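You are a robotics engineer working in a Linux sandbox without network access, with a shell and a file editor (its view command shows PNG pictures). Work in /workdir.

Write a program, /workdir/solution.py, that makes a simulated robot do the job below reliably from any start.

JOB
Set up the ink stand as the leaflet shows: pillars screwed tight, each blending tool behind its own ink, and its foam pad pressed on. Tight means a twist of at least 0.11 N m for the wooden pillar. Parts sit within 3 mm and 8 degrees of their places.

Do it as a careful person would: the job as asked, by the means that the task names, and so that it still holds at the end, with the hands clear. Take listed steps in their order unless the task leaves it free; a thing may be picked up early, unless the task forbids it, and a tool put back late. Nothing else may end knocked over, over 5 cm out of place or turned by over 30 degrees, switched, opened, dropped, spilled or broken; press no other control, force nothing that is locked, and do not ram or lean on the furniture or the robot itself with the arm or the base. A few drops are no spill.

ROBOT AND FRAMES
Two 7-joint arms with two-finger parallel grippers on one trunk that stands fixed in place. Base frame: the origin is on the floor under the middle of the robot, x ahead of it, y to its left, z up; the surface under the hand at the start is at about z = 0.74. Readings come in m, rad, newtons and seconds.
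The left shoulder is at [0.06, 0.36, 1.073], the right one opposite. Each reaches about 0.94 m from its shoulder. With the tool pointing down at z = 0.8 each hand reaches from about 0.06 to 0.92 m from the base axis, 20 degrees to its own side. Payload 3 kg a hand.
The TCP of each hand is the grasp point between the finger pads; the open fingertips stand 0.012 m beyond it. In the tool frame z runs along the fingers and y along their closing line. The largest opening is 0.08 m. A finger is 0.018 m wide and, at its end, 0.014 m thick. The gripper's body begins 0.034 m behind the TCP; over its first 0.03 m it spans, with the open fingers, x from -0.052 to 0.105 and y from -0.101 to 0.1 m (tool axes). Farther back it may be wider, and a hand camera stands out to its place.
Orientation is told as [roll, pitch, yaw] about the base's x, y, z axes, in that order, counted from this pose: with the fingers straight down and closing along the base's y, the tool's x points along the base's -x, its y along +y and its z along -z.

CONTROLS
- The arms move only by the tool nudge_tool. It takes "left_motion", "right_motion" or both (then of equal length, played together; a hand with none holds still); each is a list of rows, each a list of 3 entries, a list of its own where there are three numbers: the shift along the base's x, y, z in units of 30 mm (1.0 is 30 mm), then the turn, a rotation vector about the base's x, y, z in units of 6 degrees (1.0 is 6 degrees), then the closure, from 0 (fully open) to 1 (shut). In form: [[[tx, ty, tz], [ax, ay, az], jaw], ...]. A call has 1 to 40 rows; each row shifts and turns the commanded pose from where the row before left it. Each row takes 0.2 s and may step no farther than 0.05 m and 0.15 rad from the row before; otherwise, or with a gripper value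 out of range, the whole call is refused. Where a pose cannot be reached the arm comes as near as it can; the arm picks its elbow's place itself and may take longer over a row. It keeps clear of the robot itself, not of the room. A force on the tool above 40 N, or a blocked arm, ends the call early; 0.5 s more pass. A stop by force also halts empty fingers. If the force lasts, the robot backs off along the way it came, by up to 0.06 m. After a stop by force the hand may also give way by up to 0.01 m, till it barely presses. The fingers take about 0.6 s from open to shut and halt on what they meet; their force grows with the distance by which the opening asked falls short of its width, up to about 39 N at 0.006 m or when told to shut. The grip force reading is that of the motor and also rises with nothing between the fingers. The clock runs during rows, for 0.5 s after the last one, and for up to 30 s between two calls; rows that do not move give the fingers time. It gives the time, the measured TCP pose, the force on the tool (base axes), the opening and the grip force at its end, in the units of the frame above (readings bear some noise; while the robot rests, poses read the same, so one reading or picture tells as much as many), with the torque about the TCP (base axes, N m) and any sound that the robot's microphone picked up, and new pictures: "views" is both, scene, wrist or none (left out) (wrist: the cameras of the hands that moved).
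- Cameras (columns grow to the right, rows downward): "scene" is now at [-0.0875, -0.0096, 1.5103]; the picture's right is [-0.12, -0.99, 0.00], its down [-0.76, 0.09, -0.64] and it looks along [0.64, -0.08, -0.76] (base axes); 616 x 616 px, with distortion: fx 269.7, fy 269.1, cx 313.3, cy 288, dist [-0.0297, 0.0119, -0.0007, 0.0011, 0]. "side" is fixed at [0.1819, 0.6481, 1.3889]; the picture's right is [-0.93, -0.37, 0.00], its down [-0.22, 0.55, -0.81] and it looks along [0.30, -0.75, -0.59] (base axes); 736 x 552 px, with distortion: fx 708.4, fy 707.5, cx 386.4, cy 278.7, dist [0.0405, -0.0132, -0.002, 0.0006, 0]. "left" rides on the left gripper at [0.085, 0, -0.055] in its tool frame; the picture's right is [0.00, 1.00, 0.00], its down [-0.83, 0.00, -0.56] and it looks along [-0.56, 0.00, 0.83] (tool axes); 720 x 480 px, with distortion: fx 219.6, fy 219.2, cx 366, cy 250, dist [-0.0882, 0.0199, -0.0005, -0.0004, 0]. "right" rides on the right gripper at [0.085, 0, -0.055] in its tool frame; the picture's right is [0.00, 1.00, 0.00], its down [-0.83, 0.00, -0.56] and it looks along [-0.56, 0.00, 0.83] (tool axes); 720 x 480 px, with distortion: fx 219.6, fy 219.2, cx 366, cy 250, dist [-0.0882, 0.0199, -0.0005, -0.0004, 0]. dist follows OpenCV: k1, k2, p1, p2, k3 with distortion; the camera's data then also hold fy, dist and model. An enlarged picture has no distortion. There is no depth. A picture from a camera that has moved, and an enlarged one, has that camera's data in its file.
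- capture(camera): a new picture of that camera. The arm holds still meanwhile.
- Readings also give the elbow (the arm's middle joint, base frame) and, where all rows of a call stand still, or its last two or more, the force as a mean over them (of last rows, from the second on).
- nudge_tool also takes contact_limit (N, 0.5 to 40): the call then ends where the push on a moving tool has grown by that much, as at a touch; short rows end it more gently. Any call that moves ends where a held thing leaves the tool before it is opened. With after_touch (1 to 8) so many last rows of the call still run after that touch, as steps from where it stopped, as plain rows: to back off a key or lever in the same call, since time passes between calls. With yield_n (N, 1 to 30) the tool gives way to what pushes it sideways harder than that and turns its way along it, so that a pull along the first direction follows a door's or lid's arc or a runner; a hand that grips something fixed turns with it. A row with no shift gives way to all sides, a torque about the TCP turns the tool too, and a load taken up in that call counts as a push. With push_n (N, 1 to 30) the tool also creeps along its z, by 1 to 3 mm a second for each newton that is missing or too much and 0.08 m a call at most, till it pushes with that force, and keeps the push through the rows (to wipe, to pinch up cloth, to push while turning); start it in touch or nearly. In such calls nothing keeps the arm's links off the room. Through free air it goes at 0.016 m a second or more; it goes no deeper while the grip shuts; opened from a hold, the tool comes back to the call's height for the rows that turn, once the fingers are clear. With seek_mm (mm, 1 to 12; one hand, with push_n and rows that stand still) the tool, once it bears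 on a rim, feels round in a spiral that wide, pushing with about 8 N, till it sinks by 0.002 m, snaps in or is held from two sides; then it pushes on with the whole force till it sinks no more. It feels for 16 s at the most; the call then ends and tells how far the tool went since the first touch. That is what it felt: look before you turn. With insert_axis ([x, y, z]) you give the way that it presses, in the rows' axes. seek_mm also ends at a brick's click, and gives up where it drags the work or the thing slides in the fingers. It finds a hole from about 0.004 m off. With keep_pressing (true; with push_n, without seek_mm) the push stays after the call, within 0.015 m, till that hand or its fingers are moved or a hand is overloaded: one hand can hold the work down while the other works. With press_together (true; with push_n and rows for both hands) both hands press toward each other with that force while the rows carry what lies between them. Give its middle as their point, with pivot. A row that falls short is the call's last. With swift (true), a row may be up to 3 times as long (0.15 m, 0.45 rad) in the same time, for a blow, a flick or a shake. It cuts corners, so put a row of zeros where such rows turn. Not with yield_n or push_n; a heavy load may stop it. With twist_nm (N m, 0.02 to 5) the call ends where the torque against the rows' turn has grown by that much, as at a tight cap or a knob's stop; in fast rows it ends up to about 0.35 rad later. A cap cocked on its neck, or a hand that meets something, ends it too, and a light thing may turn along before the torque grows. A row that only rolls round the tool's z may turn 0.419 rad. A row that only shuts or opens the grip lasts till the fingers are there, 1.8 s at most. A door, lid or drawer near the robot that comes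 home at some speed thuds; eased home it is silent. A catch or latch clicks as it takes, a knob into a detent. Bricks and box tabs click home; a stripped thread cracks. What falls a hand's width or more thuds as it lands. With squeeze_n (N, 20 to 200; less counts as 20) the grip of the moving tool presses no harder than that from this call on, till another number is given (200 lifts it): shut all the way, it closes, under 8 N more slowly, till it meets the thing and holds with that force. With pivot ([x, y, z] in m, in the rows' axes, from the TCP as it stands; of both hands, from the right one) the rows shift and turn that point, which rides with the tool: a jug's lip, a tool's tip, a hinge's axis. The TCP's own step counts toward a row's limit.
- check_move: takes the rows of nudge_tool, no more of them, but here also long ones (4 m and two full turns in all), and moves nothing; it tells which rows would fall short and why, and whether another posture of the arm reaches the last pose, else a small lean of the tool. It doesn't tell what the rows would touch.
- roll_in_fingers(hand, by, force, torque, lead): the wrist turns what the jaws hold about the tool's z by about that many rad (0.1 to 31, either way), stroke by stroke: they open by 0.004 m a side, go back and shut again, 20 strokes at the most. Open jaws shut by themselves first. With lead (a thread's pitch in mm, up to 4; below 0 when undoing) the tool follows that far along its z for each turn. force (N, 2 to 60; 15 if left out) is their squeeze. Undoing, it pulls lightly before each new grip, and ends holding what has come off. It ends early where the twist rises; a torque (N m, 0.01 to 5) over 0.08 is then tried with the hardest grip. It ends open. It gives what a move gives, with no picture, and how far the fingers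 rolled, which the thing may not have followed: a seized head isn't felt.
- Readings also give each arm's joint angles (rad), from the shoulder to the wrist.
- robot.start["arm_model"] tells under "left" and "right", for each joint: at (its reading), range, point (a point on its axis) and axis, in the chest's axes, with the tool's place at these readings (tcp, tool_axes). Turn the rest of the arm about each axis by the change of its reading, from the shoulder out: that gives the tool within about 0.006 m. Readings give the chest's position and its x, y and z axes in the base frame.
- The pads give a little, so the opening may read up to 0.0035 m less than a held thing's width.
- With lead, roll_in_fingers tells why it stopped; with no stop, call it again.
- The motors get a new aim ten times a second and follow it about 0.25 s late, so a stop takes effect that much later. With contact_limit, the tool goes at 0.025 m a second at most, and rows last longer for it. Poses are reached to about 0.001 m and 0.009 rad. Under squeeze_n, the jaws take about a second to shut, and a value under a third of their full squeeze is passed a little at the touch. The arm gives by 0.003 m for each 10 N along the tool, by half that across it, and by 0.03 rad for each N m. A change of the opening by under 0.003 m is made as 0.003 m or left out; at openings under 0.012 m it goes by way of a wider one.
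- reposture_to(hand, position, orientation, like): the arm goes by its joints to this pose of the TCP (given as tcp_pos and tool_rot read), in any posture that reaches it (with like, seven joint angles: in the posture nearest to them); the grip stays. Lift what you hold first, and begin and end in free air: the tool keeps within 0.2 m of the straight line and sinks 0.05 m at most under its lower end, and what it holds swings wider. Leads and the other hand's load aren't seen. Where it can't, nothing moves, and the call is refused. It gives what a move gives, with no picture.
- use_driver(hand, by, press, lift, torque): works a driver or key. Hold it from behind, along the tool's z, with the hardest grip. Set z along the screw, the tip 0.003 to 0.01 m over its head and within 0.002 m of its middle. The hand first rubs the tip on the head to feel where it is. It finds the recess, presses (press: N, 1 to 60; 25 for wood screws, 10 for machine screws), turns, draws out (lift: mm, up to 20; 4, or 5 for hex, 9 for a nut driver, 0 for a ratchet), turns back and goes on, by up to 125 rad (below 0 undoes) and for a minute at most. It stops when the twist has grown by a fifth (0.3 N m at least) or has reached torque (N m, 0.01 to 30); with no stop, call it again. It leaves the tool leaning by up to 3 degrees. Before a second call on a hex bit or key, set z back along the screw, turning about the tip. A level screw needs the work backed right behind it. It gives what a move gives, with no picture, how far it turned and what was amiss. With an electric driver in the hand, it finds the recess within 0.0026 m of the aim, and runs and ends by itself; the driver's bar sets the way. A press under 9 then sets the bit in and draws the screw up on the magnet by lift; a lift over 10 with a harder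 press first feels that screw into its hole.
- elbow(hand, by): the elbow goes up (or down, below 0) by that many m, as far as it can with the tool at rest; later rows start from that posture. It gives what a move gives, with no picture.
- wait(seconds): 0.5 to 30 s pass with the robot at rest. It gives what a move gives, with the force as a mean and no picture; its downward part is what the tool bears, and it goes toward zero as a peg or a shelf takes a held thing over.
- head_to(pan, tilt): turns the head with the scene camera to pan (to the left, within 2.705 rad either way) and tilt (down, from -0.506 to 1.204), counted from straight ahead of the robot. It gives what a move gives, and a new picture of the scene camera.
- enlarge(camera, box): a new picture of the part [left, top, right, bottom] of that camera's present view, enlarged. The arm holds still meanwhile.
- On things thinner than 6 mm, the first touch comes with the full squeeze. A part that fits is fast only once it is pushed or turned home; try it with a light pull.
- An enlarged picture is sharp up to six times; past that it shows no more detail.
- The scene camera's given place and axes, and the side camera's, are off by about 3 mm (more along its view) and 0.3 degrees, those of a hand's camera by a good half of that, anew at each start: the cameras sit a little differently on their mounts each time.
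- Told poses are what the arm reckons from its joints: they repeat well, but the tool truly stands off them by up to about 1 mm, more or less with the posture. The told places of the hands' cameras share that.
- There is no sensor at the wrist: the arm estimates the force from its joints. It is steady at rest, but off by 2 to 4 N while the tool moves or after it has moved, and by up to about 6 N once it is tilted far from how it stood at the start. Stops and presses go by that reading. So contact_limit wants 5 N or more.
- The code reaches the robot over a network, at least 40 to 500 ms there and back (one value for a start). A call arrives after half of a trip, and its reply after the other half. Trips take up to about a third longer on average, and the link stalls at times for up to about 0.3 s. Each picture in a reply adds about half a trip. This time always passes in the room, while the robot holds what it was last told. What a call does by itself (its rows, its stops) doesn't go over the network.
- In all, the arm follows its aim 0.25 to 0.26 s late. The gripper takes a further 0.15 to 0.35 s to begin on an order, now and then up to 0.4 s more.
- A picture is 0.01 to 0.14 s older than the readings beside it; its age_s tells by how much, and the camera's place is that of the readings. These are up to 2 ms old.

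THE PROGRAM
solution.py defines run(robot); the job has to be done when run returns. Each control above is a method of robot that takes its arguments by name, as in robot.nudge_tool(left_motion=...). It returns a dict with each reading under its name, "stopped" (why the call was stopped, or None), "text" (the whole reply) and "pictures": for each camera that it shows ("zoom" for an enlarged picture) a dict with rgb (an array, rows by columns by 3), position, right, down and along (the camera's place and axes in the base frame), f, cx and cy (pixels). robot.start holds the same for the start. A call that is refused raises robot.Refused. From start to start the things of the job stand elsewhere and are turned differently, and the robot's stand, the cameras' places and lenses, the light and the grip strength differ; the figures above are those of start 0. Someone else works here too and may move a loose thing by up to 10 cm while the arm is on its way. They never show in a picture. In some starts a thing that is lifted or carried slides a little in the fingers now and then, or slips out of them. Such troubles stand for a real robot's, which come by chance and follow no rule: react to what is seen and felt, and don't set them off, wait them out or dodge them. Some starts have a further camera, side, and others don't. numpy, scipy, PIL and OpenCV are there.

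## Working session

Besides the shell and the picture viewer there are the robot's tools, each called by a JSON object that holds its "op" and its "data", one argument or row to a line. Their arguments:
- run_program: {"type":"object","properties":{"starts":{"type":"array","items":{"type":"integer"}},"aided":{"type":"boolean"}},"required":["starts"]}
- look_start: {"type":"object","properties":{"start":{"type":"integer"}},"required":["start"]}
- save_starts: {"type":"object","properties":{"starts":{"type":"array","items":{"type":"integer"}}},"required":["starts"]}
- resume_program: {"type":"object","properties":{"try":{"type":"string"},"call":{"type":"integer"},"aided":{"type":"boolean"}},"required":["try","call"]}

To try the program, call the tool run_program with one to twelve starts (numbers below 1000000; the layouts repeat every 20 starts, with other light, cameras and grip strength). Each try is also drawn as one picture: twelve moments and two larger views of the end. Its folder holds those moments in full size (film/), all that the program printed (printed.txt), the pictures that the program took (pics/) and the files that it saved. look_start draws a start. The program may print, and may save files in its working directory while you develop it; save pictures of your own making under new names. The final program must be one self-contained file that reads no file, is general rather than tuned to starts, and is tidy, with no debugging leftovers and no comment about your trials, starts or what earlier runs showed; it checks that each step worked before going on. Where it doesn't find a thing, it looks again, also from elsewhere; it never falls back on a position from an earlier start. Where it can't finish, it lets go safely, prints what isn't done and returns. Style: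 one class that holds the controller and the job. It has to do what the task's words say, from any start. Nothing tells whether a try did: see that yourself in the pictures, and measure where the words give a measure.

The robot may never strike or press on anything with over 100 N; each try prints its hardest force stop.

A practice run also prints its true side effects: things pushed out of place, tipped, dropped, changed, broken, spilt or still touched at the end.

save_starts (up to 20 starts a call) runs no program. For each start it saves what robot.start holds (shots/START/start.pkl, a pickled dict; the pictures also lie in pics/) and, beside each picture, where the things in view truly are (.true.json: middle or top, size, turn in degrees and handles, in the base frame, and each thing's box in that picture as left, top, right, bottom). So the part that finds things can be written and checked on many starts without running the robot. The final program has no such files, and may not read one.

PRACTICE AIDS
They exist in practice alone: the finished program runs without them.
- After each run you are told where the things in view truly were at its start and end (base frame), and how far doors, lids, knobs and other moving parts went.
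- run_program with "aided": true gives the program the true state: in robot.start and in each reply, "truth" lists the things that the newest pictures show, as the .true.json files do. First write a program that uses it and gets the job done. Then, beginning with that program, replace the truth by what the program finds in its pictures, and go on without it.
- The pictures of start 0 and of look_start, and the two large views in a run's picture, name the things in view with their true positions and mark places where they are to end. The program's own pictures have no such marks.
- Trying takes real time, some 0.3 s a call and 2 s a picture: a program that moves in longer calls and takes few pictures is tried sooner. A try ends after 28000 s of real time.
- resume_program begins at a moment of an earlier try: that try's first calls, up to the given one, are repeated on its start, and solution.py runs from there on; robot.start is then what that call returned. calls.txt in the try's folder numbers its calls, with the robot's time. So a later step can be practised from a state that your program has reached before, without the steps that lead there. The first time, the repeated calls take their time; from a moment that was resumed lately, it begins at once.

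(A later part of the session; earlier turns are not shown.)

```bash
cd /workdir && cat src/p4b_hand.py src/p6_dev.py
```

```text
# ---------------------------------------------------------------- the hand

DOWN = np.diag([-1.0, 1.0, -1.0])
CAMERA_MOUNT = frame(spin(y=-0.5966) @ spin(z=np.pi / 2), (0.085, 0, -0.055))
CAMERA_SOLIDS = [box(0.07, 0.106, -0.016, 0.016, -0.1, -0.047), box(0.02, 0.07, -0.016, 0.016, -0.11, -0.07)]
SHOULDER = {hand: np.array([0.06, 0.36 * SIDE[hand], 1.073]) for hand in HANDS}
WIDTH = {"pillar": 0.024, "rail": 0.04, "cube": 0.032, "tool": 0.03, "pad": 0.03}
PERIOD = {"rail": np.pi, "cube": np.pi / 2}

# Ways to hold each kind: cost, leans of the hand about its closing line in degrees, the pinched
# point (x, z) of the thing, and how far that point lies beyond the TCP.
GRIPS = {
    "pillar": [(0, [0], (0, 0.021), 0.0035), (0, [68, 76], (0, 0.018), 0.0045),
               (1, [60, 84, -48, -55], (0, 0.018), 0.0055), (2, [70, 90, 110, -70, -90, -110], (0, 0), 0.0045),
               (3, [70, 90, 110, -70, -90, -110], (0, -0.02), 0.0045), (3, [90, -90, -110], (0, 0.022), 0.0045)],
    "rail": [(0, [0], (0, 0), 0.005), (0.5, [0], (0, 0), 0.0098)],
    "cube": [(0, [-11, -17], (-0.003, 0.004), 0.007), (0, [-11, -17], (-0.003, 0.007), 0.009),
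             (0.5, [-24], (-0.003, 0.005), 0.008), (1, [0, 12, 24], (0, 0.004), 0.007),
             (1, [45, 62, 75, 90, -50, -90, 115, -135, 155, -155, 180], (0, 0), 0.008)],
    "tool": [(0, [0], (0, 0.002), 0.007), (1, [12, -12], (0, 0.002), 0.008),
             (1, [58, 66, 82, 100, -42, -50, -82, -100], (0, 0), 0.004), (2, [180, 150, -140], (0, -0.03), 0.004)],
    "pad": [(0, [0], (0, 0.001), 0.008), (1, [10, -10], (0, 0.001), 0.0085),
            (1.5, [20], (-0.003, 0.001), 0.0098), (1.5, [-20], (0.003, 0.001), 0.0098),
            (2, [32], (-0.004, 0.001), 0.0115), (2, [-32], (0.004, 0.001), 0.0115),
            (1, [62, 75, 90, -50, -90, 115], (0, 0), 0.006), (1, [180, 156, -156], (0, -0.001), 0.0115)],
}


def grips(kind):
    """Each way to hold a thing: its cost and the tool's pose in the thing's frame."""
    across = frame(spin(z=np.pi / 2 if kind == "rail" else 0))
    return [(cost + 0.1 * rank, across @ frame(spin(y=np.radians(lean)), (x, 0, z)) @ frame(DOWN, back * UP))
            for cost, leans, (x, z), back in GRIPS[kind] for rank, lean in enumerate(leans)]


def touches(point):
    """Tool poses, the more upright ones first, in which the shut fingertips rest on a point."""
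    for lean in np.radians([0, -11, 11, -22, 22, -35, 35]):
        yield [frame(spin(z=yaw) @ spin(y=lean) @ DOWN, point) @ shift(0.009 * np.sign(lean), 0, -0.012)
               for yaw in np.arange(24) * np.pi / 12]


def variants(kind, pose):
    """The poses in which a thing looks the same."""
    if kind not in PERIOD:
        azimuth = heading(pose[:3, 2]) if tilt_of(pose) > 0.1 else 0.0
        pose = frame(spin(*swing(UP, pose[:3, 2])) @ spin(z=azimuth), pose[:3, 3])
    return [pose @ frame(spin(z=angle)) for angle in np.arange(0, 6.28, PERIOD.get(kind, np.pi / 12))]


def hand_solids(opening):
    solids = [box(-0.021, 0.021, -0.101, 0.101, -0.1, -0.033), box(-0.032, 0.032, -0.06, 0.06, -0.1, -0.065),
              box(-0.052, -0.028, -0.016, 0.016, -0.1, -0.039), cylinder(0.055, -0.27, -0.1)]
    for way in (-1, 1):
        for half, thickness, z0, z1 in ((0.009, 0.0145, -0.006, 0.012), (0.0105, 0.021, -0.015, -0.006),
                                        (0.0105, 0.0265, -0.033, -0.015)):
            solids.append(box(-half, half, way * opening / 2, way * (opening / 2 + thickness), z0, z1))
    return solids


@functools.lru_cache(maxsize=None)
def hand_skin(millimetres):
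    return skin(hand_solids(millimetres / 1000) + CAMERA_SOLIDS)


def gauge(solids):
    """A function that gives the gaps between some points and those solids that are nearer than within."""
    poses = inverse(np.reshape([into for _, into, _ in solids], (-1, 4, 4)))
    extents = (np.abs(poses[:, :3, :3]) * np.reshape([half for _, _, half in solids], (-1, 1, 3))).sum(2)

    def gaps(points, within):
        low, high, found = poses[:, :3, 3] - extents - within, poses[:, :3, 3] + extents + within, [within]
        for k in np.flatnonzero(((high > points.min(0)) & (low < points.max(0))).all(1)):
            near = points[points[:, 2] < high[k, 2]]
            near = near[((near > low[k]) & (near < high[k])).all(1)]
            if len(near):
                found.append(min(within, distance_to(solids[k:k + 1], near).min()))
        return np.array(found)

    return gaps


def raised(tool, height):
    """The tool drawn upward, square to its closing line."""
    return shift(*(height * unit(UP - tool[2, 1] * tool[:3, 1]))) @ tool


def arm_coordinates(hand, tool):
    """Radius, azimuth and height from the shoulder, the wrist's turn from its middle, and the lean."""
    offset, lean = tool[:3, 3] - SHOULDER[hand], swing(UP, -tool[:3, 2])
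    turn = wrap(heading(spin(*-lean) @ -tool[:3, 0]) - heading(offset) + SIDE[hand] * np.pi / 4)
    return np.array([np.hypot(offset[0], offset[1]), heading(offset), offset[2], turn, lean[0], lean[1]])


def tool_at(hand, coordinates):
    radius, azimuth, height, turn, *lean = coordinates
    rotation = spin(*lean) @ spin(z=turn + azimuth - SIDE[hand] * np.pi / 4) @ DOWN
    return frame(rotation, SHOULDER[hand] + [radius * np.cos(azimuth), radius * np.sin(azimuth), height])


def strain(hand, tool):
    """How awkward a pose is for the arm; infinite where it is out of the question."""
    wrist = tool[:3, 3] - 0.21 * tool[:3, 2] - SHOULDER[hand]
    reach, outward = np.linalg.norm(wrist), unit(wrist[:2]) @ tool[:2, 2]
    if tool[2, 2] > -0.05 or outward > 0.5 or not 0.235 < reach < 0.82:
        return np.inf
    turn = abs(arm_coordinates(hand, tool)[3])
    if turn > 2.8:
        return np.inf
    stretch = max(reach - 0.72, 0) / 0.05 + max(0.29 - reach, 0) / 0.015
    return (turn / 2.4) ** 4 + stretch ** 2 + 2 * max(outward - 0.2, 0) + 4 * abs(tool[2, 1])


def route(hand, start, goal, points, gaps):
    """Legs that lead up, across and down, as low as leaves the points on the hand enough room."""
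    if np.linalg.norm(difference(goal, start) * [1, 1, 0, 0.1, 0.1, 0.1]) < 0.012:
        return [[goal]]
    best, room = None, -np.inf
    for rise in (0.0, 0.015, 0.035, 0.06, 0.1, 0.15, 0.22):
        level = max(start[2, 3], goal[2, 3]) + rise
        first, last = (arm_coordinates(hand, shift(z=level - pose[2, 3]) @ pose) for pose in (start, goal))
        change = np.abs(last - first)
        count = int(np.ceil(max(apart(start, goal) / 0.04, np.linalg.norm(change[[1, 3, 4, 5]]) / 0.14)))
        across = [tool_at(hand, between) for between in np.linspace(first, last, 2 * count + 1)]
        least = min(gaps(apply(pose, points), 0.016).min() for pose in across)
        if least > room + 0.001:
            best, room = [across[:1], across[2::2], [goal]], least
        if room > 0.014:
            break
    return best if room > 0.002 else None


def rows_along(start, legs, jaw, stride=0.045):
    """The rows of nudge_tool that follow the legs, with a pause after each."""
    rows = []
    for leg in legs:
        before = len(rows)
        for pose in leg:
            step = difference(pose, start)
            count = int(np.ceil(max(np.linalg.norm(step[:3]) / stride, np.linalg.norm(step[3:]) / 0.145) - 1e-6))
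            for _ in range(count):
                rows.append([(step[:3] / count / 0.03).tolist(), (step[3:] / count / np.radians(6)).tolist(), jaw])
            start = pose
        if len(rows) > before:
            rows += still_rows(1, jaw)
    return rows or still_rows(1, jaw)


def still_rows(count, jaw):
    return [[[0.0, 0.0, 0.0], [0.0, 0.0, 0.0], jaw]] * count


# ---- DEV ONLY
import pickle, time, traceback
np.set_printoptions(precision=4, suppress=True, linewidth=200)
TRACE = open('trace.txt', 'w')
_print = print
def print(*a):
    _print(*a, file=TRACE, flush=True)
    if str(a[0]).startswith(('Not done', 'Traceback')) or 'END' in a[1:2]: _print(*a)
def mm(v): return np.round(np.asarray(v) * 1000, 1).tolist()
def dg(v): return np.round(np.degrees(v), 1).tolist()
def show(p): return f"{mm(p[:3,3])} tilt {dg(tilt_of(p))} yaw {dg(heading(p[:3,0]))}"
def showt(p): return f"{mm(p[:3,3])} rpy {dg(Rotation.from_matrix(p[:3,:3]@DOWN).as_euler('xyz'))}"
class Spy:
    def __init__(s, robot): s.r = robot; s.start = robot.start; s.Refused = robot.Refused; s.n = 0; s.truth = {}; s.t = 0
    def __getattr__(s, name):
        def f(**k):
            r = getattr(s.r, name)(**k); s.n += 1; s.t = r.get('time', s.t)
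            for t in r.get('truth') or []: s.truth[t['name']] = t
            if r.get('stopped'): print(f'  [{s.n}] {name} stopped:', r['stopped'][:170].split('; the comm')[0], *([r.get(h + x) for h in HANDS if h + '_motion' in k for x in ('_tcp_pos', '_joint angles', '_contact_force')] if 'as much as' not in r['stopped'] else []))
            if name == 'check_move' and 'every row' not in r['text']: print(f'  [{s.n}] check:', r['text'][:200].replace('\n', ' '))
            if name == 'roll_in_fingers': print(f'  [{s.n}] rolled', {a: b for a, b in r.items() if 'roll' in a or 'stroke' in a}, r[k['hand'] + '_tcp_pos'], r[k['hand'] + '_wrist_torque'])
            for a in r:
                if ('sound' in a or 'heard' in a) and r[a]: print(f'  [{s.n}] SOUND', r[a])
            if 'push_n' in k: h = 'left' if 'left_motion' in k else 'right'; print(f'  [{s.n}] pushed', r[h + '_tcp_pos'], r[h + '_contact_force'], r.get(h + '_mean force'))
            return r
        return f
class Dev(InkStand):
    def say(s, *a): print(f'[{s.robot.n} {s.robot.t:.0f}s cpu{time.process_time():.0f}]', *a)
    def err(s, thing):
        c = [(np.linalg.norm(d), d, n, t) for n, t in s.robot.truth.items() if thing.kind in n for d in [apply(thing.pose, [0, 0, -.026 * (thing.kind == 'tool')]) - t['centre']]]
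        if not c: return ''
        _, d, n, t = min(c, key=lambda x: x[0]); return f"| {n.split()[0]} err {mm(d)} t{t['tilt']}"
    def look(s, camera, points):
        v = super().look(camera, points); s.lastview = v
        s.log[s.robot.n] = dict(pose=v.pose, f=v.f, middle=v.middle, gains=s.gains[camera], screens=list(v.screens), camera=camera, tool=s.tool(camera) if camera in HANDS else None, fixtures=dict(s.fixtures), things=[dict(vars(t)) for t in s.things], truth=dict(s.robot.truth))
        return v
    def calibrate(s, hand):
        super().calibrate(hand); s.say('cal', hand, show(s.plates[hand]), mm(difference(s.mounts[hand], CAMERA_MOUNT)))
    def survey(s):
        super().survey(); s.say('survey', 'rack' in s.fixtures and mm((inverse(s.fixtures['plate']) @ s.fixtures['rack'])[:3, 3]))
        for t in s.things:
            if t.seat is None: print('    ', t.kind, round(t.merit, 2), t.hue and round(float(t.hue)), show(t.pose), s.err(t))
    def plan(s, thing):
        p = super().plan(thing)
        s.say('plan', thing.kind, s.seat_for(thing), p and f'{p.hand} cost {p.cost:.1f} final {p.final} open {p.opening:.3f} pick {showt(p.pick)} place {showt(p.place)}'); return p
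    def inspect(s, hand, thing):
        try: super().inspect(hand, thing)
        finally: s.say('inspect', thing.kind, round(LAST[0].merit, 2), thing.hue and round(float(thing.hue)), show(LAST[0].pose), s.err(thing))
    def inspect_held(s, hand, *a):
        before = s.held.in_hand; MERITS.clear()
        try: return super().inspect_held(hand, *a)
        finally: d = difference(s.held.in_hand, before); s.say('held', s.held.kind, np.round([MERITS[0], max(MERITS)], 2) if MERITS else None, 'open', s.opening(hand), 'change', mm(d[:3]), dg(d[3:]), s.err(s.held))
    def measure_seat(s, hand, seat):
        g = super().measure_seat(hand, seat); s.say('seat shift', mm(difference(g, s.seat_pose(s.held.kind, seat, hand))), 'q', round(QS[0], 2)); return g
    def settle(s, hand, goal, *a):
        n = s.robot.n; super().settle(hand, goal, *a); s.say('settled', s.robot.n - n, mm(difference(s.tool(hand), goal)))
    def release(s, hand):
        s.say('release at', show(s.tool(hand) @ s.held.in_hand), s.readings[hand + '_contact_force'], s.readings[hand + '_joint angles']); super().release(hand)
    def in_place(s, hand, thing, goal, slack):
        ok = super().in_place(hand, thing, goal, slack); s.say('IN PLACE' if ok else 'NOT IN PLACE', thing.kind, mm(thing.pose[:3, 3] - goal[:3, 3]), dg(tilt_of(thing.pose))); return ok
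    def resume(s, thing, seat): s.say('RESUME', thing.kind, seat); super().resume(thing, seat)
    def review(s):
        s.say('REVIEW'); SEEN.clear()
        try: super().review()
        finally: s.say('reviewed', [(round(r.merit, 2), round(1000 * apart(r.pose, g), 1)) for g, r in SEEN])
    def advance(s, kind):
        s.states[s.robot.n] = pickle.dumps({k: v for k, v in vars(s).items() if k not in ('robot', 'log', 'states', 'lastview', 'readings', 'lenses')} | dict(readings={k: v for k, v in s.readings.items() if k != 'pictures'}, lenses={c: dict(l, rgb=np.empty(l['rgb'].shape[:2] + (0,))) for c, l in s.lenses.items()}))
        s.say('ADVANCE', kind)
        if kind == STOP_AT: raise KeyError('stop')
        super().advance(kind)
LAST, MERITS, QS, SEEN = [None], [], [0], []
_sighting, _judged, _fit = sighting, judged, fit
def sighting(*a, **k): LAST[0] = _sighting(*a, **k); SEEN.append((a[1], LAST[0])); return LAST[0]
def judged(*a, **k): r = _judged(*a, **k); MERITS.append(r.merit); return r
def fit(*a, **k): r = _fit(*a, **k); QS[0] = r[1]; return r
def run(robot):
    spy = Spy(robot)
    if STATE: spy.start = dict(robot.start, pictures={})
    d = Dev(spy); d.log, d.states = {}, {}
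    if STATE:
        import base64, zlib
        vars(d).update(pickle.loads(zlib.decompress(base64.b64decode(STATE)))); spy.n = STATE_N
    try: d.run()
    except Exception: print(traceback.format_exc()[-900:])
    d.say('END', d.unfinished())
    pickle.dump((d.log, d.states), open('log.pkl', 'wb'))
```

```bash
cd /workdir && sed -n 1,330p src/p5_job.py
```

```text
# ---------------------------------------------------------------- the job

COUNT = {"pillar": 2, "rail": 1, "cube": 5, "tool": 5, "pad": 5}
HOST = {"pillar": "plate", "rail": "plate", "cube": "plate", "tool": "rail", "pad": "tool"}
ENTRY = {"pillar": 0.019, "rail": 0.022, "cube": 0.016, "tool": 0.06, "pad": 0.014}
LINE_UP = {"pillar": 0.017, "rail": 0.02, "cube": 0.009, "tool": 0.057, "pad": 0.0015}
DROPS = {"pillar": [0.0], "rail": [0.0], "cube": np.arange(0.0005, 0.015, 0.001),
         "tool": [0.0005, 0.005, 0.012, 0.02, 0.03], "pad": [0.0016, 0.003, 0.005]}
TIGHT_TORQUE, PAD_PRESS, DRAG_PRESS = 0.16, 19, 7
MOST_SETBACKS, MOST_MOVES = 7, 70


class Setback(Exception):
    """A step did not work; the robot looks around again and has another go."""


class InkStand:
    """Controls the robot and does the job."""

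    def __init__(self, robot):
        self.robot = robot
        self.readings = dict(robot.start)
        self.lenses = dict(robot.start["pictures"])
        self.mounts = dict.fromkeys(HANDS, CAMERA_MOUNT)
        self.gains = dict.fromkeys(self.lenses, (1, 1, 1))
        self.jaws = dict.fromkeys(HANDS, 0.0)
        self.working = None
        self.held = None
        self.plates = {}
        self.fixtures = {}
        self.things = []
        self.order = None
        self.out_of_reach = []
        self.surveys = self.moves = self.setbacks = 0

    # ---- moving

    def call(self, control, **arguments):
        reply = getattr(self.robot, control)(**arguments)
        self.readings.update(reply)
        return reply.get("stopped")

    def tool(self, hand):
        rotation = Rotation.from_euler("xyz", self.readings[hand + "_tool_rot"]).as_matrix()
        return frame(rotation @ DOWN, self.readings[hand + "_tcp_pos"])

    def opening(self, hand):
        return self.readings[hand + "_opening"]

    def play(self, hand, rows, **options):
        for first in range(0, len(rows), 40):
            stopped = self.call("nudge_tool", **{hand + "_motion": rows[first:first + 40]}, **options)
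            if stopped:
                return stopped
        return None

    def move(self, hand, goal, stride=0.02, **options):
        return self.play(hand, rows_along(self.tool(hand), [[goal]], self.jaws[hand], stride), **options)

    def settle(self, hand, goal, lever=0.05):
        """Creeps to a nearby pose; the joints stick, so that may take several small moves."""
        for attempt in range(6):
            error = difference(goal, self.tool(hand)) * [1, 1, 0.6, lever, lever, lever]
            if np.abs(error).max() < 0.00025 + 0.00005 * attempt or self.move(hand, goal):
                return

    def set_opening(self, hand, opening, **options):
        self.jaws[hand] = float(np.clip(1 - opening / 0.08, 0, 1))
        self.play(hand, still_rows(2, self.jaws[hand]), **options)

    def solids(self, without=None):
        parts = list(self.fixtures.items()) + [(t.kind, t.pose) for t in self.things if t is not without]
        return [solid for kind, pose in parts for solid in placed(SOLIDS[kind], pose)]

    def use(self, hand):
        """Only one hand at a time works over the table."""
        if self.working not in (None, hand):
            self.park(self.working)
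        self.working = hand

    def travel(self, hand, goal):
        """Takes a hand, with what it holds, over everything else to a pose."""
        self.use(hand)
        points = hand_skin(round(1000 * self.opening(hand)))
        if self.held:
            points = np.r_[points, apply(self.held.in_hand, skin(SOLIDS[self.held.kind]))]
        legs = route(hand, self.tool(hand), goal, points, gauge(self.solids(self.held)))
        if legs is None:
            raise Setback("there is no free way for the hand")
        stopped = self.play(hand, rows_along(self.tool(hand), legs, self.jaws[hand]))
        if stopped:
            raise Setback(stopped)

    def park(self, hand):
        self.travel(hand, frame(DOWN, (0.42, 0.52 * SIDE[hand], 1.08)))
        self.working = None

    # ---- looking

    def look(self, camera, points):
        """An enlarged view that takes in the points."""
        lens, screens = self.lenses[camera], []
        if camera in HANDS:
            pose = self.tool(camera) @ self.mounts[camera]
            screens = placed(hand_solids(self.opening(camera)), self.tool(camera))
        else:
            pose = camera_pose(lens)
        local = apply(inverse(pose), points)
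        flat = np.clip(local[:, :2] / np.maximum(local[:, 2:], 0.01), -2, 2)
        square = (flat ** 2).sum(1, keepdims=True)
        pixels = lens["f"] * flat * (1 + lens["dist"][0] * square + lens["dist"][1] * square ** 2)
        size = np.array(lens["rgb"].shape[1::-1])
        low = np.clip(pixels.min(0) + [lens["cx"], lens["cy"]], 0, size - 60)
        high = np.clip(pixels.max(0) + [lens["cx"], lens["cy"]], low + 60, size)
        picture = self.robot.enlarge(camera=camera, box=[int(v) for v in (*low, *high)])["pictures"]["zoom"]
        return make_view(picture, pose, self.gains[camera], screens)

    def look_at(self, camera, kind, pose, margin):
        shape = [(name, middle, half + margin) for name, middle, half in SOLIDS[kind]]
        return self.look(camera, apply(pose, corners_of(shape)))

    def hold_camera(self, hand, place, yaw, pitch):
        """Brings a hand's camera to a place over the kit."""
        plate = self.fixtures["plate"]
        rotation = plate[:3, :3] @ spin(z=np.radians(yaw)) @ spin(y=np.radians(pitch)) @ DOWN
        self.travel(hand, frame(rotation, apply(plate, place) - rotation @ CAMERA_MOUNT[:3, 3]))

    def balance(self, camera, plate, views):
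        """Sets a camera's colour gains so that the plate looks grey."""
        colours = paint_samples("plate", "white", plate, views) / self.gains[camera]
        colours = colours[colours.max(1) <= max(245, np.percentile(colours.max(1), 20))]
        self.gains[camera] = 1 / np.median(colours / colours.mean(1, keepdims=True), 0)

    def find_kit(self):
        """Finds the plate, the rack and the leaflet with the head, and reads the order of the inks."""
        for hand in HANDS:
            self.park(hand)
        area = box(0.28, 0.95, -0.5, 0.5, TABLE_Z, TABLE_Z + 0.05)
        for pan, tilt in ((0, 0.85), (0.2, 0.7), (-0.2, 0.7), (0, 0.6)):
            self.call("head_to", pan=pan, tilt=tilt)
            self.lenses["scene"] = self.readings["pictures"]["scene"]
            view = self.look("scene", corners_of([area]) + [0, pan, 0])
            grid = tiles(shift(z=TABLE_Z - TABLE_LEVEL), (0.3, 0.85), (-0.4, 0.4), 0.01)
            plate, quality = find_flat("plate", [spin(z=a) for a in np.linspace(-0.6, 0.6, 17)], grid, 0.01, view)
            if quality < 0.6:
                continue
            self.balance("scene", plate, [view])
            view = self.look("scene", apply(plate, corners_of([box(0.1, 0.4, -0.36, 0.4, 0, 0.2)])))
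            leans = [plate[:3, :3] @ spin(z=a) @ spin(y=-np.pi / 3) for a in np.linspace(-0.4, 0.4, 17)]
            grid = tiles(plate @ shift(z=LEAFLET_LEVEL), (0.15, 0.5), (-0.35, 0.35), 0.01)
            leaflet, _ = find_flat("leaflet", leans, grid, 0.01, view)
            self.order = None if leaflet is None else read_order(leaflet, self.look_at("scene", "leaflet", leaflet, 0))
            if self.order:
                self.fixtures = {"plate": plate, "board": plate, "leaflet": leaflet}
                return
        raise Setback("the base plate or the leaflet cannot be seen")

    def calibrate(self, hand):
        """Looks at the plate from four sides to learn where it is and how the camera sits on the hand."""
        side, plate, views = -SIDE[hand], self.fixtures["plate"], []
        for place, yaw, pitch in (((-0.06, 0, 0.2), 0, 0), ((-0.04, -0.04 * side, 0.17), 45 * side, 22),
                                  ((0, -0.11 * side, 0.19), 90 * side, 0), ((0.03, -0.04 * side, 0.2), 130 * side, 10)):
            self.hold_camera(hand, place, yaw, pitch)
            views.append(self.look_at(hand, "plate", plate, 0.012))
        grid = tiles(frame(plate[:3, :3], (*plate[:2, 3], TABLE_Z - TABLE_LEVEL)), (-0.1, 0.1), (-0.1, 0.1), 0.005)
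        plate, quality = find_flat("plate", [spin(z=heading(plate[:3, 0]))], grid, 0.005, views[0])
        if quality > 0.4:
            level = frame(spin(z=heading(plate[:3, 0])), (*plate[:2, 3], TABLE_Z - TABLE_LEVEL))
            plate, correction, quality = fit_mount(level, views)
        if quality < 0.6:
            raise Setback(f"the {hand} hand's camera does not show the base plate")
        self.mounts[hand] = self.mounts[hand] @ correction
        self.plates[hand] = self.fixtures["plate"] = self.fixtures["board"] = plate
        self.balance(hand, plate, views)

    def overviews(self, hand):
        """Wide views of the hand's half of the table, each time from other places."""
        if hand not in self.plates:
            self.calibrate(hand)
        views = []
        for k, y in enumerate((0.06, 0.24, 0.42)):
            x, pitch = ((-0.09, 8), (0.06, 30), (-0.02, 18))[(k % 2 + self.surveys) % 3]
            self.hold_camera(hand, (x, y * SIDE[hand], 0.31), 0, pitch)
            area = box(-0.21, 0.25, -0.28, 0.28, BOARD_LEVEL, BOARD_LEVEL)
            views.append(self.look(hand, apply(self.plates[hand] @ shift(y=0.9 * y * SIDE[hand]), corners_of([area]))))
        return views

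    def survey(self):
        """Finds all the parts that are not in their places yet."""
        hands = sorted(HANDS, key=lambda hand: hand != self.working)
        views = [view for hand in hands for view in self.overviews(hand)]
        self.surveys += 1
        plate = self.fixtures["plate"]
        region = plate, (-0.22, 0.28), (-0.6, 0.6)
        grid = tiles(plate @ shift(z=RACK_LEVEL), *region[1:], 0.006)
        guesses = itertools.islice(likely_poses("rack", [frame(plate[:3, :3])], grid, views, 0.006), 12)
        racks = [judged("rack", guess, views, [0.01, 0.01, 0.0001, 0.0005, 0.0005, 0.1], 0.007) for guess, _ in guesses]
        rack = max(racks, key=lambda thing: thing.merit, default=None)
        if rack and rack.merit > 0.5:
            self.fixtures["rack"] = rack.pose
        self.things = [thing for thing in self.things if thing.seat is not None]
        ground = self.solids()
        views = [behind(view, [solid for solid in ground if inverse(solid[1])[2, 3] > plate[2, 3] - 0.01])
                 for view in views]
        missing = {kind: COUNT[kind] - len(self.seated(kind)) for kind in COUNT}
        seen, found = [], []
        for rests in (USUAL_RESTS, OTHER_RESTS):
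            for kind in rests:
                sure = [thing for thing in found if thing.merit > 0.76]
                wanted = missing[kind] - sum(thing.kind == kind for thing in sure)
                if wanted:
                    known = self.things + [thing for thing in sure if thing.merit > 0.84]
                    seen += sightings(kind, rests[kind], region, ground, views, known, wanted)
                    chosen = distinct(seen, views)
                    found = [thing for name in COUNT
                             for thing in [other for other in chosen if other.kind == name][:missing[name]]]
        self.things += found

    def close_view(self, hand, thing):
        return behind(self.look_at(hand, thing.kind, thing.pose, 0.015), self.solids(thing))

    def inspect(self, hand, thing):
        """Measures a thing from close by."""
        seen = sighting(thing.kind, thing.pose, [self.close_view(hand, thing)])
        if seen.merit < 0.45:
            raise Setback(f"the {thing.kind} is not where it was")
        thing.pose, thing.hue = seen.pose, thing.hue if seen.hue is None else seen.hue

    def inspect_held(self, hand, also=np.zeros((0, 3))):
        """Measures how the held thing sits in the fingers; the view also takes in the points given."""
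        thing, tool = self.held, self.tool(hand)
        self.check_grip(hand)
        guess = tool @ thing.in_hand
        view = self.look(hand, np.r_[apply(guess, 1.3 * corners_of(SOLIDS[thing.kind])), also])
        freedom = [0.0004 if thing.kind == "pad" else 0.002, 0.0005, 0.004, 0.02, 0.1, 0.02]
        squash = np.diag([1, self.opening(hand) / WIDTH["pad"] if thing.kind == "pad" else 1, 1, 1])

        def attempt(x=0.0, z=0.0, lean=0.0):
            start = tool @ frame(spin(y=lean), (x, 0, z))
            result = judged(thing.kind, start @ squash @ thing.in_hand, [view], freedom, 0.003, tool[:3, :3])
            result.pose = stepped(start @ thing.in_hand, difference(result.pose, start @ squash @ thing.in_hand))
            return result

        seen = attempt()
        if seen.merit < 0.65:
            slides = itertools.product((-0.005, 0, 0.005), (0, 0.005), (-0.2, 0, 0.2))
            seen = best_of(seen, itertools.starmap(attempt, slides))
        if seen.merit < 0.35:
            raise Setback(f"the {thing.kind} does not sit well in the fingers")
        thing.pose, thing.in_hand = seen.pose, inverse(tool) @ seen.pose
        return view

    def check_grip(self, hand):
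        if not -0.012 < self.opening(hand) - WIDTH[self.held.kind] < 0.003:
            raise Setback(f"the {self.held.kind} is not in the fingers")

    # ---- planning

    def seated(self, kind):
        return [thing for thing in self.things if thing.kind == kind and thing.seat is not None]

    def loose(self, kind):
        return [thing for thing in self.things if thing.kind == kind and thing.seat is None]

    def seat_for(self, thing):
        """The number of the place where a loose thing belongs, or None if its colour is unclear."""
        free = [k for k in range(COUNT[thing.kind]) if k not in [other.seat for other in self.seated(thing.kind)]]
        if "ink" not in PAINTS[thing.kind]:
            return free[0]
        others = [other for other in self.loose(thing.kind) if other is not thing]
        ink = name_inks([other.hue for other in [thing] + others], [self.order[k] for k in free])[0]
        return ink and self.order.index(ink)

    def seat_pose(self, kind, seat, hand):
        rail_top = PILLAR_LENGTH + RAIL_THICKNESS
        place = {"plate": (0, 0, 0), "pillar": (STUD_X, STUD_Y * (-1) ** seat, PILLAR_LENGTH / 2),
                 "rail": (STUD_X, 0, rail_top - RAIL_THICKNESS / 2),
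                 "cube": (POCKET_X, PLACES_Y[seat], 0.01 - POCKET_DEPTH),
                 "tool": (STUD_X, PLACES_Y[seat], rail_top + HEAD_HEIGHT / 2),
                 "pad": (STUD_X, PLACES_Y[seat], rail_top + HEAD_HEIGHT + PAD_HEIGHT / 2)}[kind]
        return self.plates[hand] @ shift(*place)

    def free_spots(self, thing, near):
        """A few spots on the plate or the board with level room for a thing, the nearest first."""
        plate, solids = self.fixtures["plate"], self.solids(thing)
        solids += placed([box(-0.05, -0.014, -0.11, 0.11, 0, 0.005)], plate)
        spots = np.concatenate(tiles(plate, (-0.1, 0.14), (-0.34, 0.34), 0.02))
        spots[:, 2] = surface_under(solids, spots)
        for radius, angle in itertools.product((0.015, 0.03), np.arange(12) * np.pi / 6):
            around = spots + radius * np.array([np.cos(angle), np.sin(angle), 0])
            spots = spots[np.abs(surface_under(solids, around) - spots[:, 2]) < 0.001]
        spots = spots[(distance_to(solids, spots + 0.04 * UP) > 0.039) & (spots[:, 2] < plate[2, 3] + 0.002)]
        chosen = []
        for spot in sorted(spots, key=lambda spot: np.linalg.norm(spot - near)):
            if all(np.linalg.norm(spot - other) > 0.07 for other in chosen):
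                chosen.append(spot)
        return chosen[:4]

    def stopovers(self, thing, near):
        """Groups of poses in which to set a thing down to grip it anew, the most useful first."""
        spots = self.free_spots(thing, near)
        tilts = {"pillar": [0, np.pi / 2], "tool": [1.42], "rail": []}.get(thing.kind, [0, 0.5, np.pi / 2, 1.8])
        for tilt in tilts:
            height = foot_depth(thing.kind, spin(y=tilt)) + 0.0005
            yaws = np.arange(12) * np.pi / 6 if tilt else [0, 0.5, 1.0] if thing.kind == "cube" else [0]
            for spot in spots:
                yield [frame(spin(z=yaw) @ spin(y=tilt), spot + height * UP) for yaw in yaws]

    def best_pose(self, hand, tools, opening, gaps, like, drops=(0.0,)):
        """Of these tool poses, raised by one of the drops, the one with most room and least strain."""
        def effort(tool):
            barred = any(side == hand and np.abs(difference(tool, other) * [8, 8, 8, 1, 1, 1]).max() < 0.09
                         for side, other in self.out_of_reach)
            return np.inf if barred else strain(hand, tool) + 0.15 * np.linalg.norm(tool[:3, :3] - like[:3, :3])

        best, points = (np.inf, None), hand_skin(round(1000 * opening))
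        for cost, tool in sorted(((effort(tool), tool) for tool in tools), key=lambda pair: pair[0]):
            for drop in drops:
                if cost + 150 * drop >= best[0]:
                    break
                pose = shift(z=drop) @ tool
                room = gaps(apply(pose, points), 0.008)
                if room.min() > 0.0009 and gaps(apply(raised(pose, 0.025), points), 0.002).min() > 0.0009:
                    total = cost + 150 * drop + 1.5 * ((1 - room / 0.008) ** 3).sum()
                    best = min(best, (total, pose), key=lambda pair: pair[0])
                    break
        return best
```

```bash
cd /workdir && sed -n 330,650p src/p5_job.py
```

```text
    def placing(self, hand, thing, grip, goals, final, like):
        tools = [pose @ grip for goal in goals for pose in variants(thing.kind, goal)]
        drops = DROPS[thing.kind] if final or thing.kind == "pillar" else (0.0, 0.003, 0.007)
        return self.best_pose(hand, tools, WIDTH[thing.kind] + 0.006, gauge(self.solids(thing)), like, drops)

    def in_reach(self, hand, poses):
        """Asks the robot whether the arm gets to each pose in turn, and remembers those it does not."""
        self.use(hand)
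        legs, start = [], self.tool(hand)
        for pose in poses:
            ends = [arm_coordinates(hand, shift(z=0.06) @ end) for end in (legs[-1] if legs else start, pose)]
            legs += [tool_at(hand, between) for between in np.linspace(*ends, 6)[1:]] + [pose]
            rows = [[(step[:3] / 0.03).tolist(), (step[3:] / np.radians(6)).tolist(), self.jaws[hand]]
                    for step in map(difference, legs, [start] + legs)]
            if "every row is in reach" not in self.robot.check_move(**{hand + "_motion": rows})["text"]:
                self.out_of_reach.append((hand, pose))
                return False
        return True

    def pickings(self, thing):
        """The ways to take a thing, the easiest first."""
        poses = variants(thing.kind, unsunk(thing.kind, levelled(thing.pose), self.solids(thing)))
        gaps, ways = gauge(self.solids()), []
        for hand, (cost, grip) in itertools.product(HANDS, grips(thing.kind)):
            cost += 4 * np.linalg.norm(thing.pose[:3, 3] - SHOULDER[hand]) + 0.7 * (hand != self.working)
            tools = [pose @ grip for pose in poses]
            effort, pick, opening = min(((*self.best_pose(hand, tools, opening, gaps, self.tool(hand)), opening)
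                                         for opening in WIDTH[thing.kind] + np.array([0.012, 0.006])),
                                        key=lambda option: option[0])
            if pick is not None:
                ways.append(SimpleNamespace(cost=cost + effort, hand=hand, grip=grip, opening=opening, pick=pick))
        return sorted(ways, key=lambda way: way.cost)

    def transfer(self, thing, ways, goals, final):
        """The best of the ways to take a thing with which it can be put at one of the goals, or None."""
        best, least = None, np.inf
        for way in ways:
            if way.cost < least and not (final and thing.kind == "pillar" and way.grip[2, 2] > -0.99):
                effort, place = self.placing(way.hand, thing, way.grip, goals, final, way.pick)
                if way.cost + effort < least:
                    best, least = SimpleNamespace(**vars(way), place=place, goals=goals, final=final), way.cost + effort
        return best

    def plan(self, thing):
        """How to take a thing to its place or, where no grip allows that, to a stopover."""
        seat = self.seat_for(thing)
        for _ in range(8 if seat is not None else 0):
            goal, ways = self.seat_pose(thing.kind, seat, "right"), self.pickings(thing)
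            stopovers = self.stopovers(thing, (goal[:3, 3] + thing.pose[:3, 3]) / 2)
            plan = self.transfer(thing, ways, [goal], True) \
                or next(filter(None, (self.transfer(thing, ways, goals, False) for goals in stopovers)), None)
            if plan is None or self.in_reach(plan.hand, [plan.pick, plan.place]):
                return plan
        return None

    # ---- handling

    def pick(self, thing, plan):
        """Looks at a thing from just above it, takes it and lifts it. Gives the plan as it then stands."""
        for _ in range(4):
            hand, hover = plan.hand, raised(plan.pick, 0.035)
            self.jaws[hand] = 1 - plan.opening / 0.08
            self.travel(hand, hover)
            self.inspect(hand, thing)
            plan = self.plan(thing)
            if plan is None:
                break
            if self.working == plan.hand and np.abs(difference(raised(plan.pick, 0.035), hover)
                                                    * [30, 30, 30, 1, 1, 1]).max() < 0.6:
                self.jaws[hand] = 1 - plan.opening / 0.08
                self.travel(hand, raised(plan.pick, 0.035))
                self.grasp(hand, thing, plan.pick)
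                return plan
        raise Setback(f"there is no way to grip the {thing.kind}")

    def grasp(self, hand, thing, pose):
        self.move(hand, pose, contact_limit=12)
        if apart(self.tool(hand), pose) > 0.003:
            raise Setback(f"something is in the way of the fingers at the {thing.kind}")
        if apart(self.tool(hand), pose) > 0.0007:
            self.move(hand, pose)
        self.set_opening(hand, 0, squeeze_n=20 if thing.kind in ("cube", "pad") else 200)
        thing.in_hand = inverse(self.tool(hand)) @ levelled(thing.pose)
        thing.in_hand[1, 3] = 0
        self.held = thing
        self.check_grip(hand)
        upright_tool = thing.kind == "tool" and tilt_of(thing.pose) < 0.5
        stopped = self.move(hand, shift(z=ENTRY["tool"] + 0.005 if upright_tool else 0.025) @ pose, 0.012)
        if stopped:
            raise Setback(stopped)

    def aim(self, hand, goals, final, entry):
        """Brings the held thing over a goal; gives the tool's pose for letting go of it there."""
        thing = self.held
        _, place = self.placing(hand, thing, inverse(thing.in_hand), goals, final, self.tool(hand))
        if place is None:
            raise Setback(f"the {thing.kind} cannot be set down as it is held")
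        self.travel(hand, shift(z=entry) @ place)
        return place

    def surroundings(self, kind, seat, hand):
        around = box(-0.07, 0.04, -0.04, 0.04, -0.03, 0) if kind == "pillar" else box(-0.03, 0.03, -0.03, 0.03, -0.02, 0)
        return apply(self.seat_pose(kind, seat, hand), corners_of([around]))

    def seat_in(self, view, hand, thing, seat):
        """A thing's place, as the view shows the part that is to take it."""
        host = HOST[thing.kind]
        goal, expected = self.seat_pose(thing.kind, seat, hand), self.seat_pose(host, seat, hand)
        view.screens += [solid for other in self.things if other.kind != host or apart(other.pose, expected) > 0.02
                         for solid in placed(SOLIDS[other.kind], other.pose)]
        pose, quality = fit(host, expected, [view], [0.001, 0.001, 0.0002, 0.0005, 0.0005, 0.002], 0.003)
        return pose @ inverse(expected) @ goal if quality > 0.35 else goal

    def measure_seat(self, hand, seat):
        """Measures the held thing and its place in one view."""
        view = self.inspect_held(hand, self.surroundings(self.held.kind, seat, hand))
        return self.seat_in(view, hand, self.held, seat)

    def insert(self, hand, seat):
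        """Lowers the held thing into its place, feeling for the way in where it sticks; gives that place."""
        kind, entry = self.held.kind, ENTRY[self.held.kind]
        short = {"pillar": 0.0075, "tool": 0.006}.get(kind, 0.002)
        self.aim(hand, [self.seat_pose(kind, seat, hand)], True, entry)
        for _ in range(3):
            goal = self.measure_seat(hand, seat)
            place = self.aim(hand, [goal], True, entry)
            drop = (place @ self.held.in_hand)[2, 3] - goal[2, 3]
            self.settle(hand, shift(z=max(0, LINE_UP[kind] - drop)) @ place, 0.1 if kind == "rail" else 0.04)
            if drop < LINE_UP[kind]:
                self.move(hand, place, contact_limit=10)
            self.check_grip(hand)
            if self.tool(hand)[2, 3] > place[2, 3] + short and kind in ("pillar", "rail"):
                self.play(hand, still_rows(2, self.jaws[hand]), push_n=12, seek_mm=3, insert_axis=[0, 0, -1])
            if self.tool(hand)[2, 3] < place[2, 3] + short:
                return goal
            self.move(hand, shift(z=entry) @ place)
        raise Setback(f"the {kind} does not go into its place")

    def release(self, hand):
        thing, self.held = self.held, None
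        thing.pose = self.tool(hand) @ thing.in_hand
        self.set_opening(hand, WIDTH[thing.kind] + 0.006)

    def withdraw(self, hand):
        self.move(hand, raised(self.tool(hand), 0.04), 0.014)

    def set_down(self, hand, goals):
        self.aim(hand, goals, False, 0.012)
        self.inspect_held(hand)
        self.move(hand, self.aim(hand, goals, False, 0.012), contact_limit=8)
        self.check_grip(hand)
        self.release(hand)
        self.withdraw(hand)

    def screw_tight(self, hand, goal):
        """Turns the pillar that stands on a stud until it is tight."""
        tool = self.tool(hand)
        self.move(hand, frame(spin(z=heading(-tool[:3, 0])) @ DOWN, (*goal[:2, 3], tool[2, 3])))
        for _ in range(4):
            stopped = self.call("roll_in_fingers", hand=hand, by=25, torque=TIGHT_TORQUE, lead=1.0)
            self.jaws[hand] = 1 - self.opening(hand) / 0.08
            if stopped and "torque asked" in stopped:
                return
        raise Setback("the pillar does not get tight")

    def press(self, hand, thing, force, slide=np.zeros(3)):
        """Presses on the top of a thing with the shut fingertips, and slides it along if asked to."""
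        top = np.r_[thing.pose[:2, 3], apply(thing.pose, skin(SOLIDS[thing.kind]))[:, 2].max() + 0.001]
        gaps = gauge(self.solids(thing))
        poses = (self.best_pose(hand, tools, 0, gaps, self.tool(hand))[1] for tools in touches(top))
        pose = next((pose for pose in poses if pose is not None), None)
        if pose is None:
            raise Setback(f"the fingertips cannot get at the {thing.kind}")
        self.set_opening(hand, 0, squeeze_n=200)
        self.travel(hand, shift(z=0.003) @ pose)
        idle = self.readings[hand + "_contact_force"][2]
        self.move(hand, shift(z=-0.004) @ pose, contact_limit=6)
        rows = rows_along(pose, [[shift(*slide) @ pose]], 1.0, 0.003) + still_rows(8, 1.0)
        self.play(hand, rows, push_n=force)
        felt = self.readings[hand + "_contact_force"][2] - idle
        self.withdraw(hand)
        self.set_opening(hand, WIDTH[thing.kind] + 0.012)
        if felt < force - DRAG_PRESS:
            raise Setback(f"the {thing.kind} did not take the press")

    def in_place(self, hand, thing, goal, slack):
        self.inspect(hand, thing)
        error = min((difference(thing.pose, pose) for pose in variants(thing.kind, goal)), key=np.linalg.norm)
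        turn = np.linalg.norm(error[3:]) if thing.kind in PERIOD else tilt_of(thing.pose)
        return max(np.hypot(error[0], error[1]), abs(error[2]) - 0.0004) < slack and turn < 0.1

    def fasten(self, hand, thing, seat, goal):
        """Screws or presses home a thing that has been put into its place, and checks how it sits."""
        if thing.kind == "pillar":
            self.screw_tight(hand, goal)
        self.withdraw(hand)
        good = self.in_place(hand, thing, goal, 0.0016 if thing.kind == "pad" else 0.0026)
        if thing.kind == "pad" and good:
            self.press(hand, thing, PAD_PRESS)
            good = self.in_place(hand, thing, goal, 0.0035)
        for _ in range(3):
            if thing.kind == "cube" and not good and apart(thing.pose, goal) < 0.012:
                way = (goal[:3, 3] - thing.pose[:3, 3]) * [1, 1, 0] + 0.02 * thing.pose[:3, 2] * [1, 1, 0]
                self.press(hand, thing, DRAG_PRESS, way)
                good = self.in_place(hand, thing, goal, 0.0026)
        thing.seat = seat if good else None

    def resume(self, thing, seat):
        """Goes on with a thing that is found at its place."""
        hand, kind = self.working, thing.kind
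        _, place = self.placing(hand, thing, grips(kind)[0][1], [self.seat_pose(kind, seat, hand)], True, self.tool(hand))
        if place is None:
            raise Setback(f"the hand cannot get at the {kind}")
        self.jaws[hand] = 1 - (WIDTH[kind] + 0.012) / 0.08
        self.travel(hand, raised(place, 0.03))
        self.inspect(hand, thing)
        goal = self.seat_in(self.look(hand, self.surroundings(kind, seat, hand)), hand, thing, seat)
        if kind == "pillar":
            if np.linalg.norm(thing.pose[:2, 3] - goal[:2, 3]) > 0.004:
                return
            self.move(hand, shift(*(thing.pose[:3, 3] - self.seat_pose(kind, seat, hand)[:3, 3])) @ place)
        self.fasten(hand, thing, seat, goal)

    def advance(self, kind):
        """Moves one part of that kind into its place, or nearer to it."""
        def urgency(thing):
            on_plate = distance_to(placed(SOLIDS["plate"], self.fixtures["plate"]), thing.pose[None, :3, 3])[0] < 0.04
            return not on_plate, tilt_of(thing.pose) > 0.8, kind == "cube" and (self.seat_for(thing) or 0) % 2

        for thing in sorted(self.loose(kind), key=urgency):
            seat = self.seat_for(thing)
            if seat is not None and apart(thing.pose, self.seat_pose(kind, seat, "right")) < 0.01:
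                self.resume(thing, seat)
                if thing.seat is not None:
                    return
            plan = self.plan(thing)
            if plan:
                break
        else:
            raise Setback(f"no {kind} can be found and gripped")
        plan = self.pick(thing, plan)
        if plan.final:
            seat = self.seat_for(thing)
            goal = self.insert(plan.hand, seat)
            self.release(plan.hand)
            thing.pose = min(variants(kind, goal), key=lambda pose: np.linalg.norm(pose - thing.pose))
            self.fasten(plan.hand, thing, seat, goal)
        else:
            self.set_down(plan.hand, plan.goals)

    def review(self):
        """Looks over the finished stand; a cube or pad that has left its place counts as loose again."""
        hand, views = self.working, []
        for y in (0.06, -0.06):
            self.hold_camera(hand, (-0.09, y, 0.21), 0, 0)
            views.append(self.look(hand, apply(self.plates[hand], corners_of([box(-0.06, 0.06, -0.12, 0.12, 0, 0.1)]))))
        for thing in self.seated("cube") + self.seated("pad"):
            seen = sighting(thing.kind, thing.pose, views)
            if seen.merit < 0.45 or apart(seen.pose, thing.pose) > 0.005:
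                thing.seat = None
        if self.unfinished():
            raise Setback("a part has left its place")

    def let_go(self):
        """Sets down whatever is held, on a free spot if it can, and draws the hand clear."""
        hand, thing = self.working, self.held
        if thing:
            with contextlib.suppress(Setback):
                self.set_opening(hand, 0)
                self.inspect_held(hand)
                for goals in self.stopovers(thing, thing.pose[:3, 3]):
                    if self.placing(hand, thing, inverse(thing.in_hand), goals, False, self.tool(hand))[0] < np.inf:
                        self.set_down(hand, goals)
                        break
        if self.held and self.opening(hand) > 0.004:
            self.move(hand, shift(z=TABLE_Z + 0.014 - self.tool(hand)[2, 3]) @ self.tool(hand), contact_limit=7)
            self.set_opening(hand, max(self.opening(hand), WIDTH[thing.kind]) + 0.008)
        self.held = None
        if hand:
            self.move(hand, shift(z=max(0.0, TABLE_Z + 0.17 - self.tool(hand)[2, 3])) @ self.tool(hand))

    def unfinished(self):
        return [kind for kind in COUNT if len(self.seated(kind)) < COUNT[kind]]

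    def work(self):
        """Looks around and builds on, until the stand is complete or a step does not work."""
        if not self.fixtures:
            self.find_kit()
        self.survey()
        while self.unfinished():
            self.moves += 1
            if self.moves > MOST_MOVES:
                return
            before = sum(thing.seat is not None for thing in self.things)
            self.advance(self.unfinished()[0])
            if sum(thing.seat is not None for thing in self.things) > before:
                self.setbacks = 0
        self.review()

    def run(self):
        while self.setbacks < MOST_SETBACKS:
            try:
                self.work()
                break
            except (Setback, self.robot.Refused) as setback:
                print("Setback:", setback)
                self.setbacks += 1
                self.let_go()
        with contextlib.suppress(Setback):
            self.use(None)
        for kind in self.unfinished():
            print(f"Not done: {COUNT[kind] - len(self.seated(kind))} of {COUNT[kind]} {kind}s are not in place.")


def run(robot):
    InkStand(robot).run()
```

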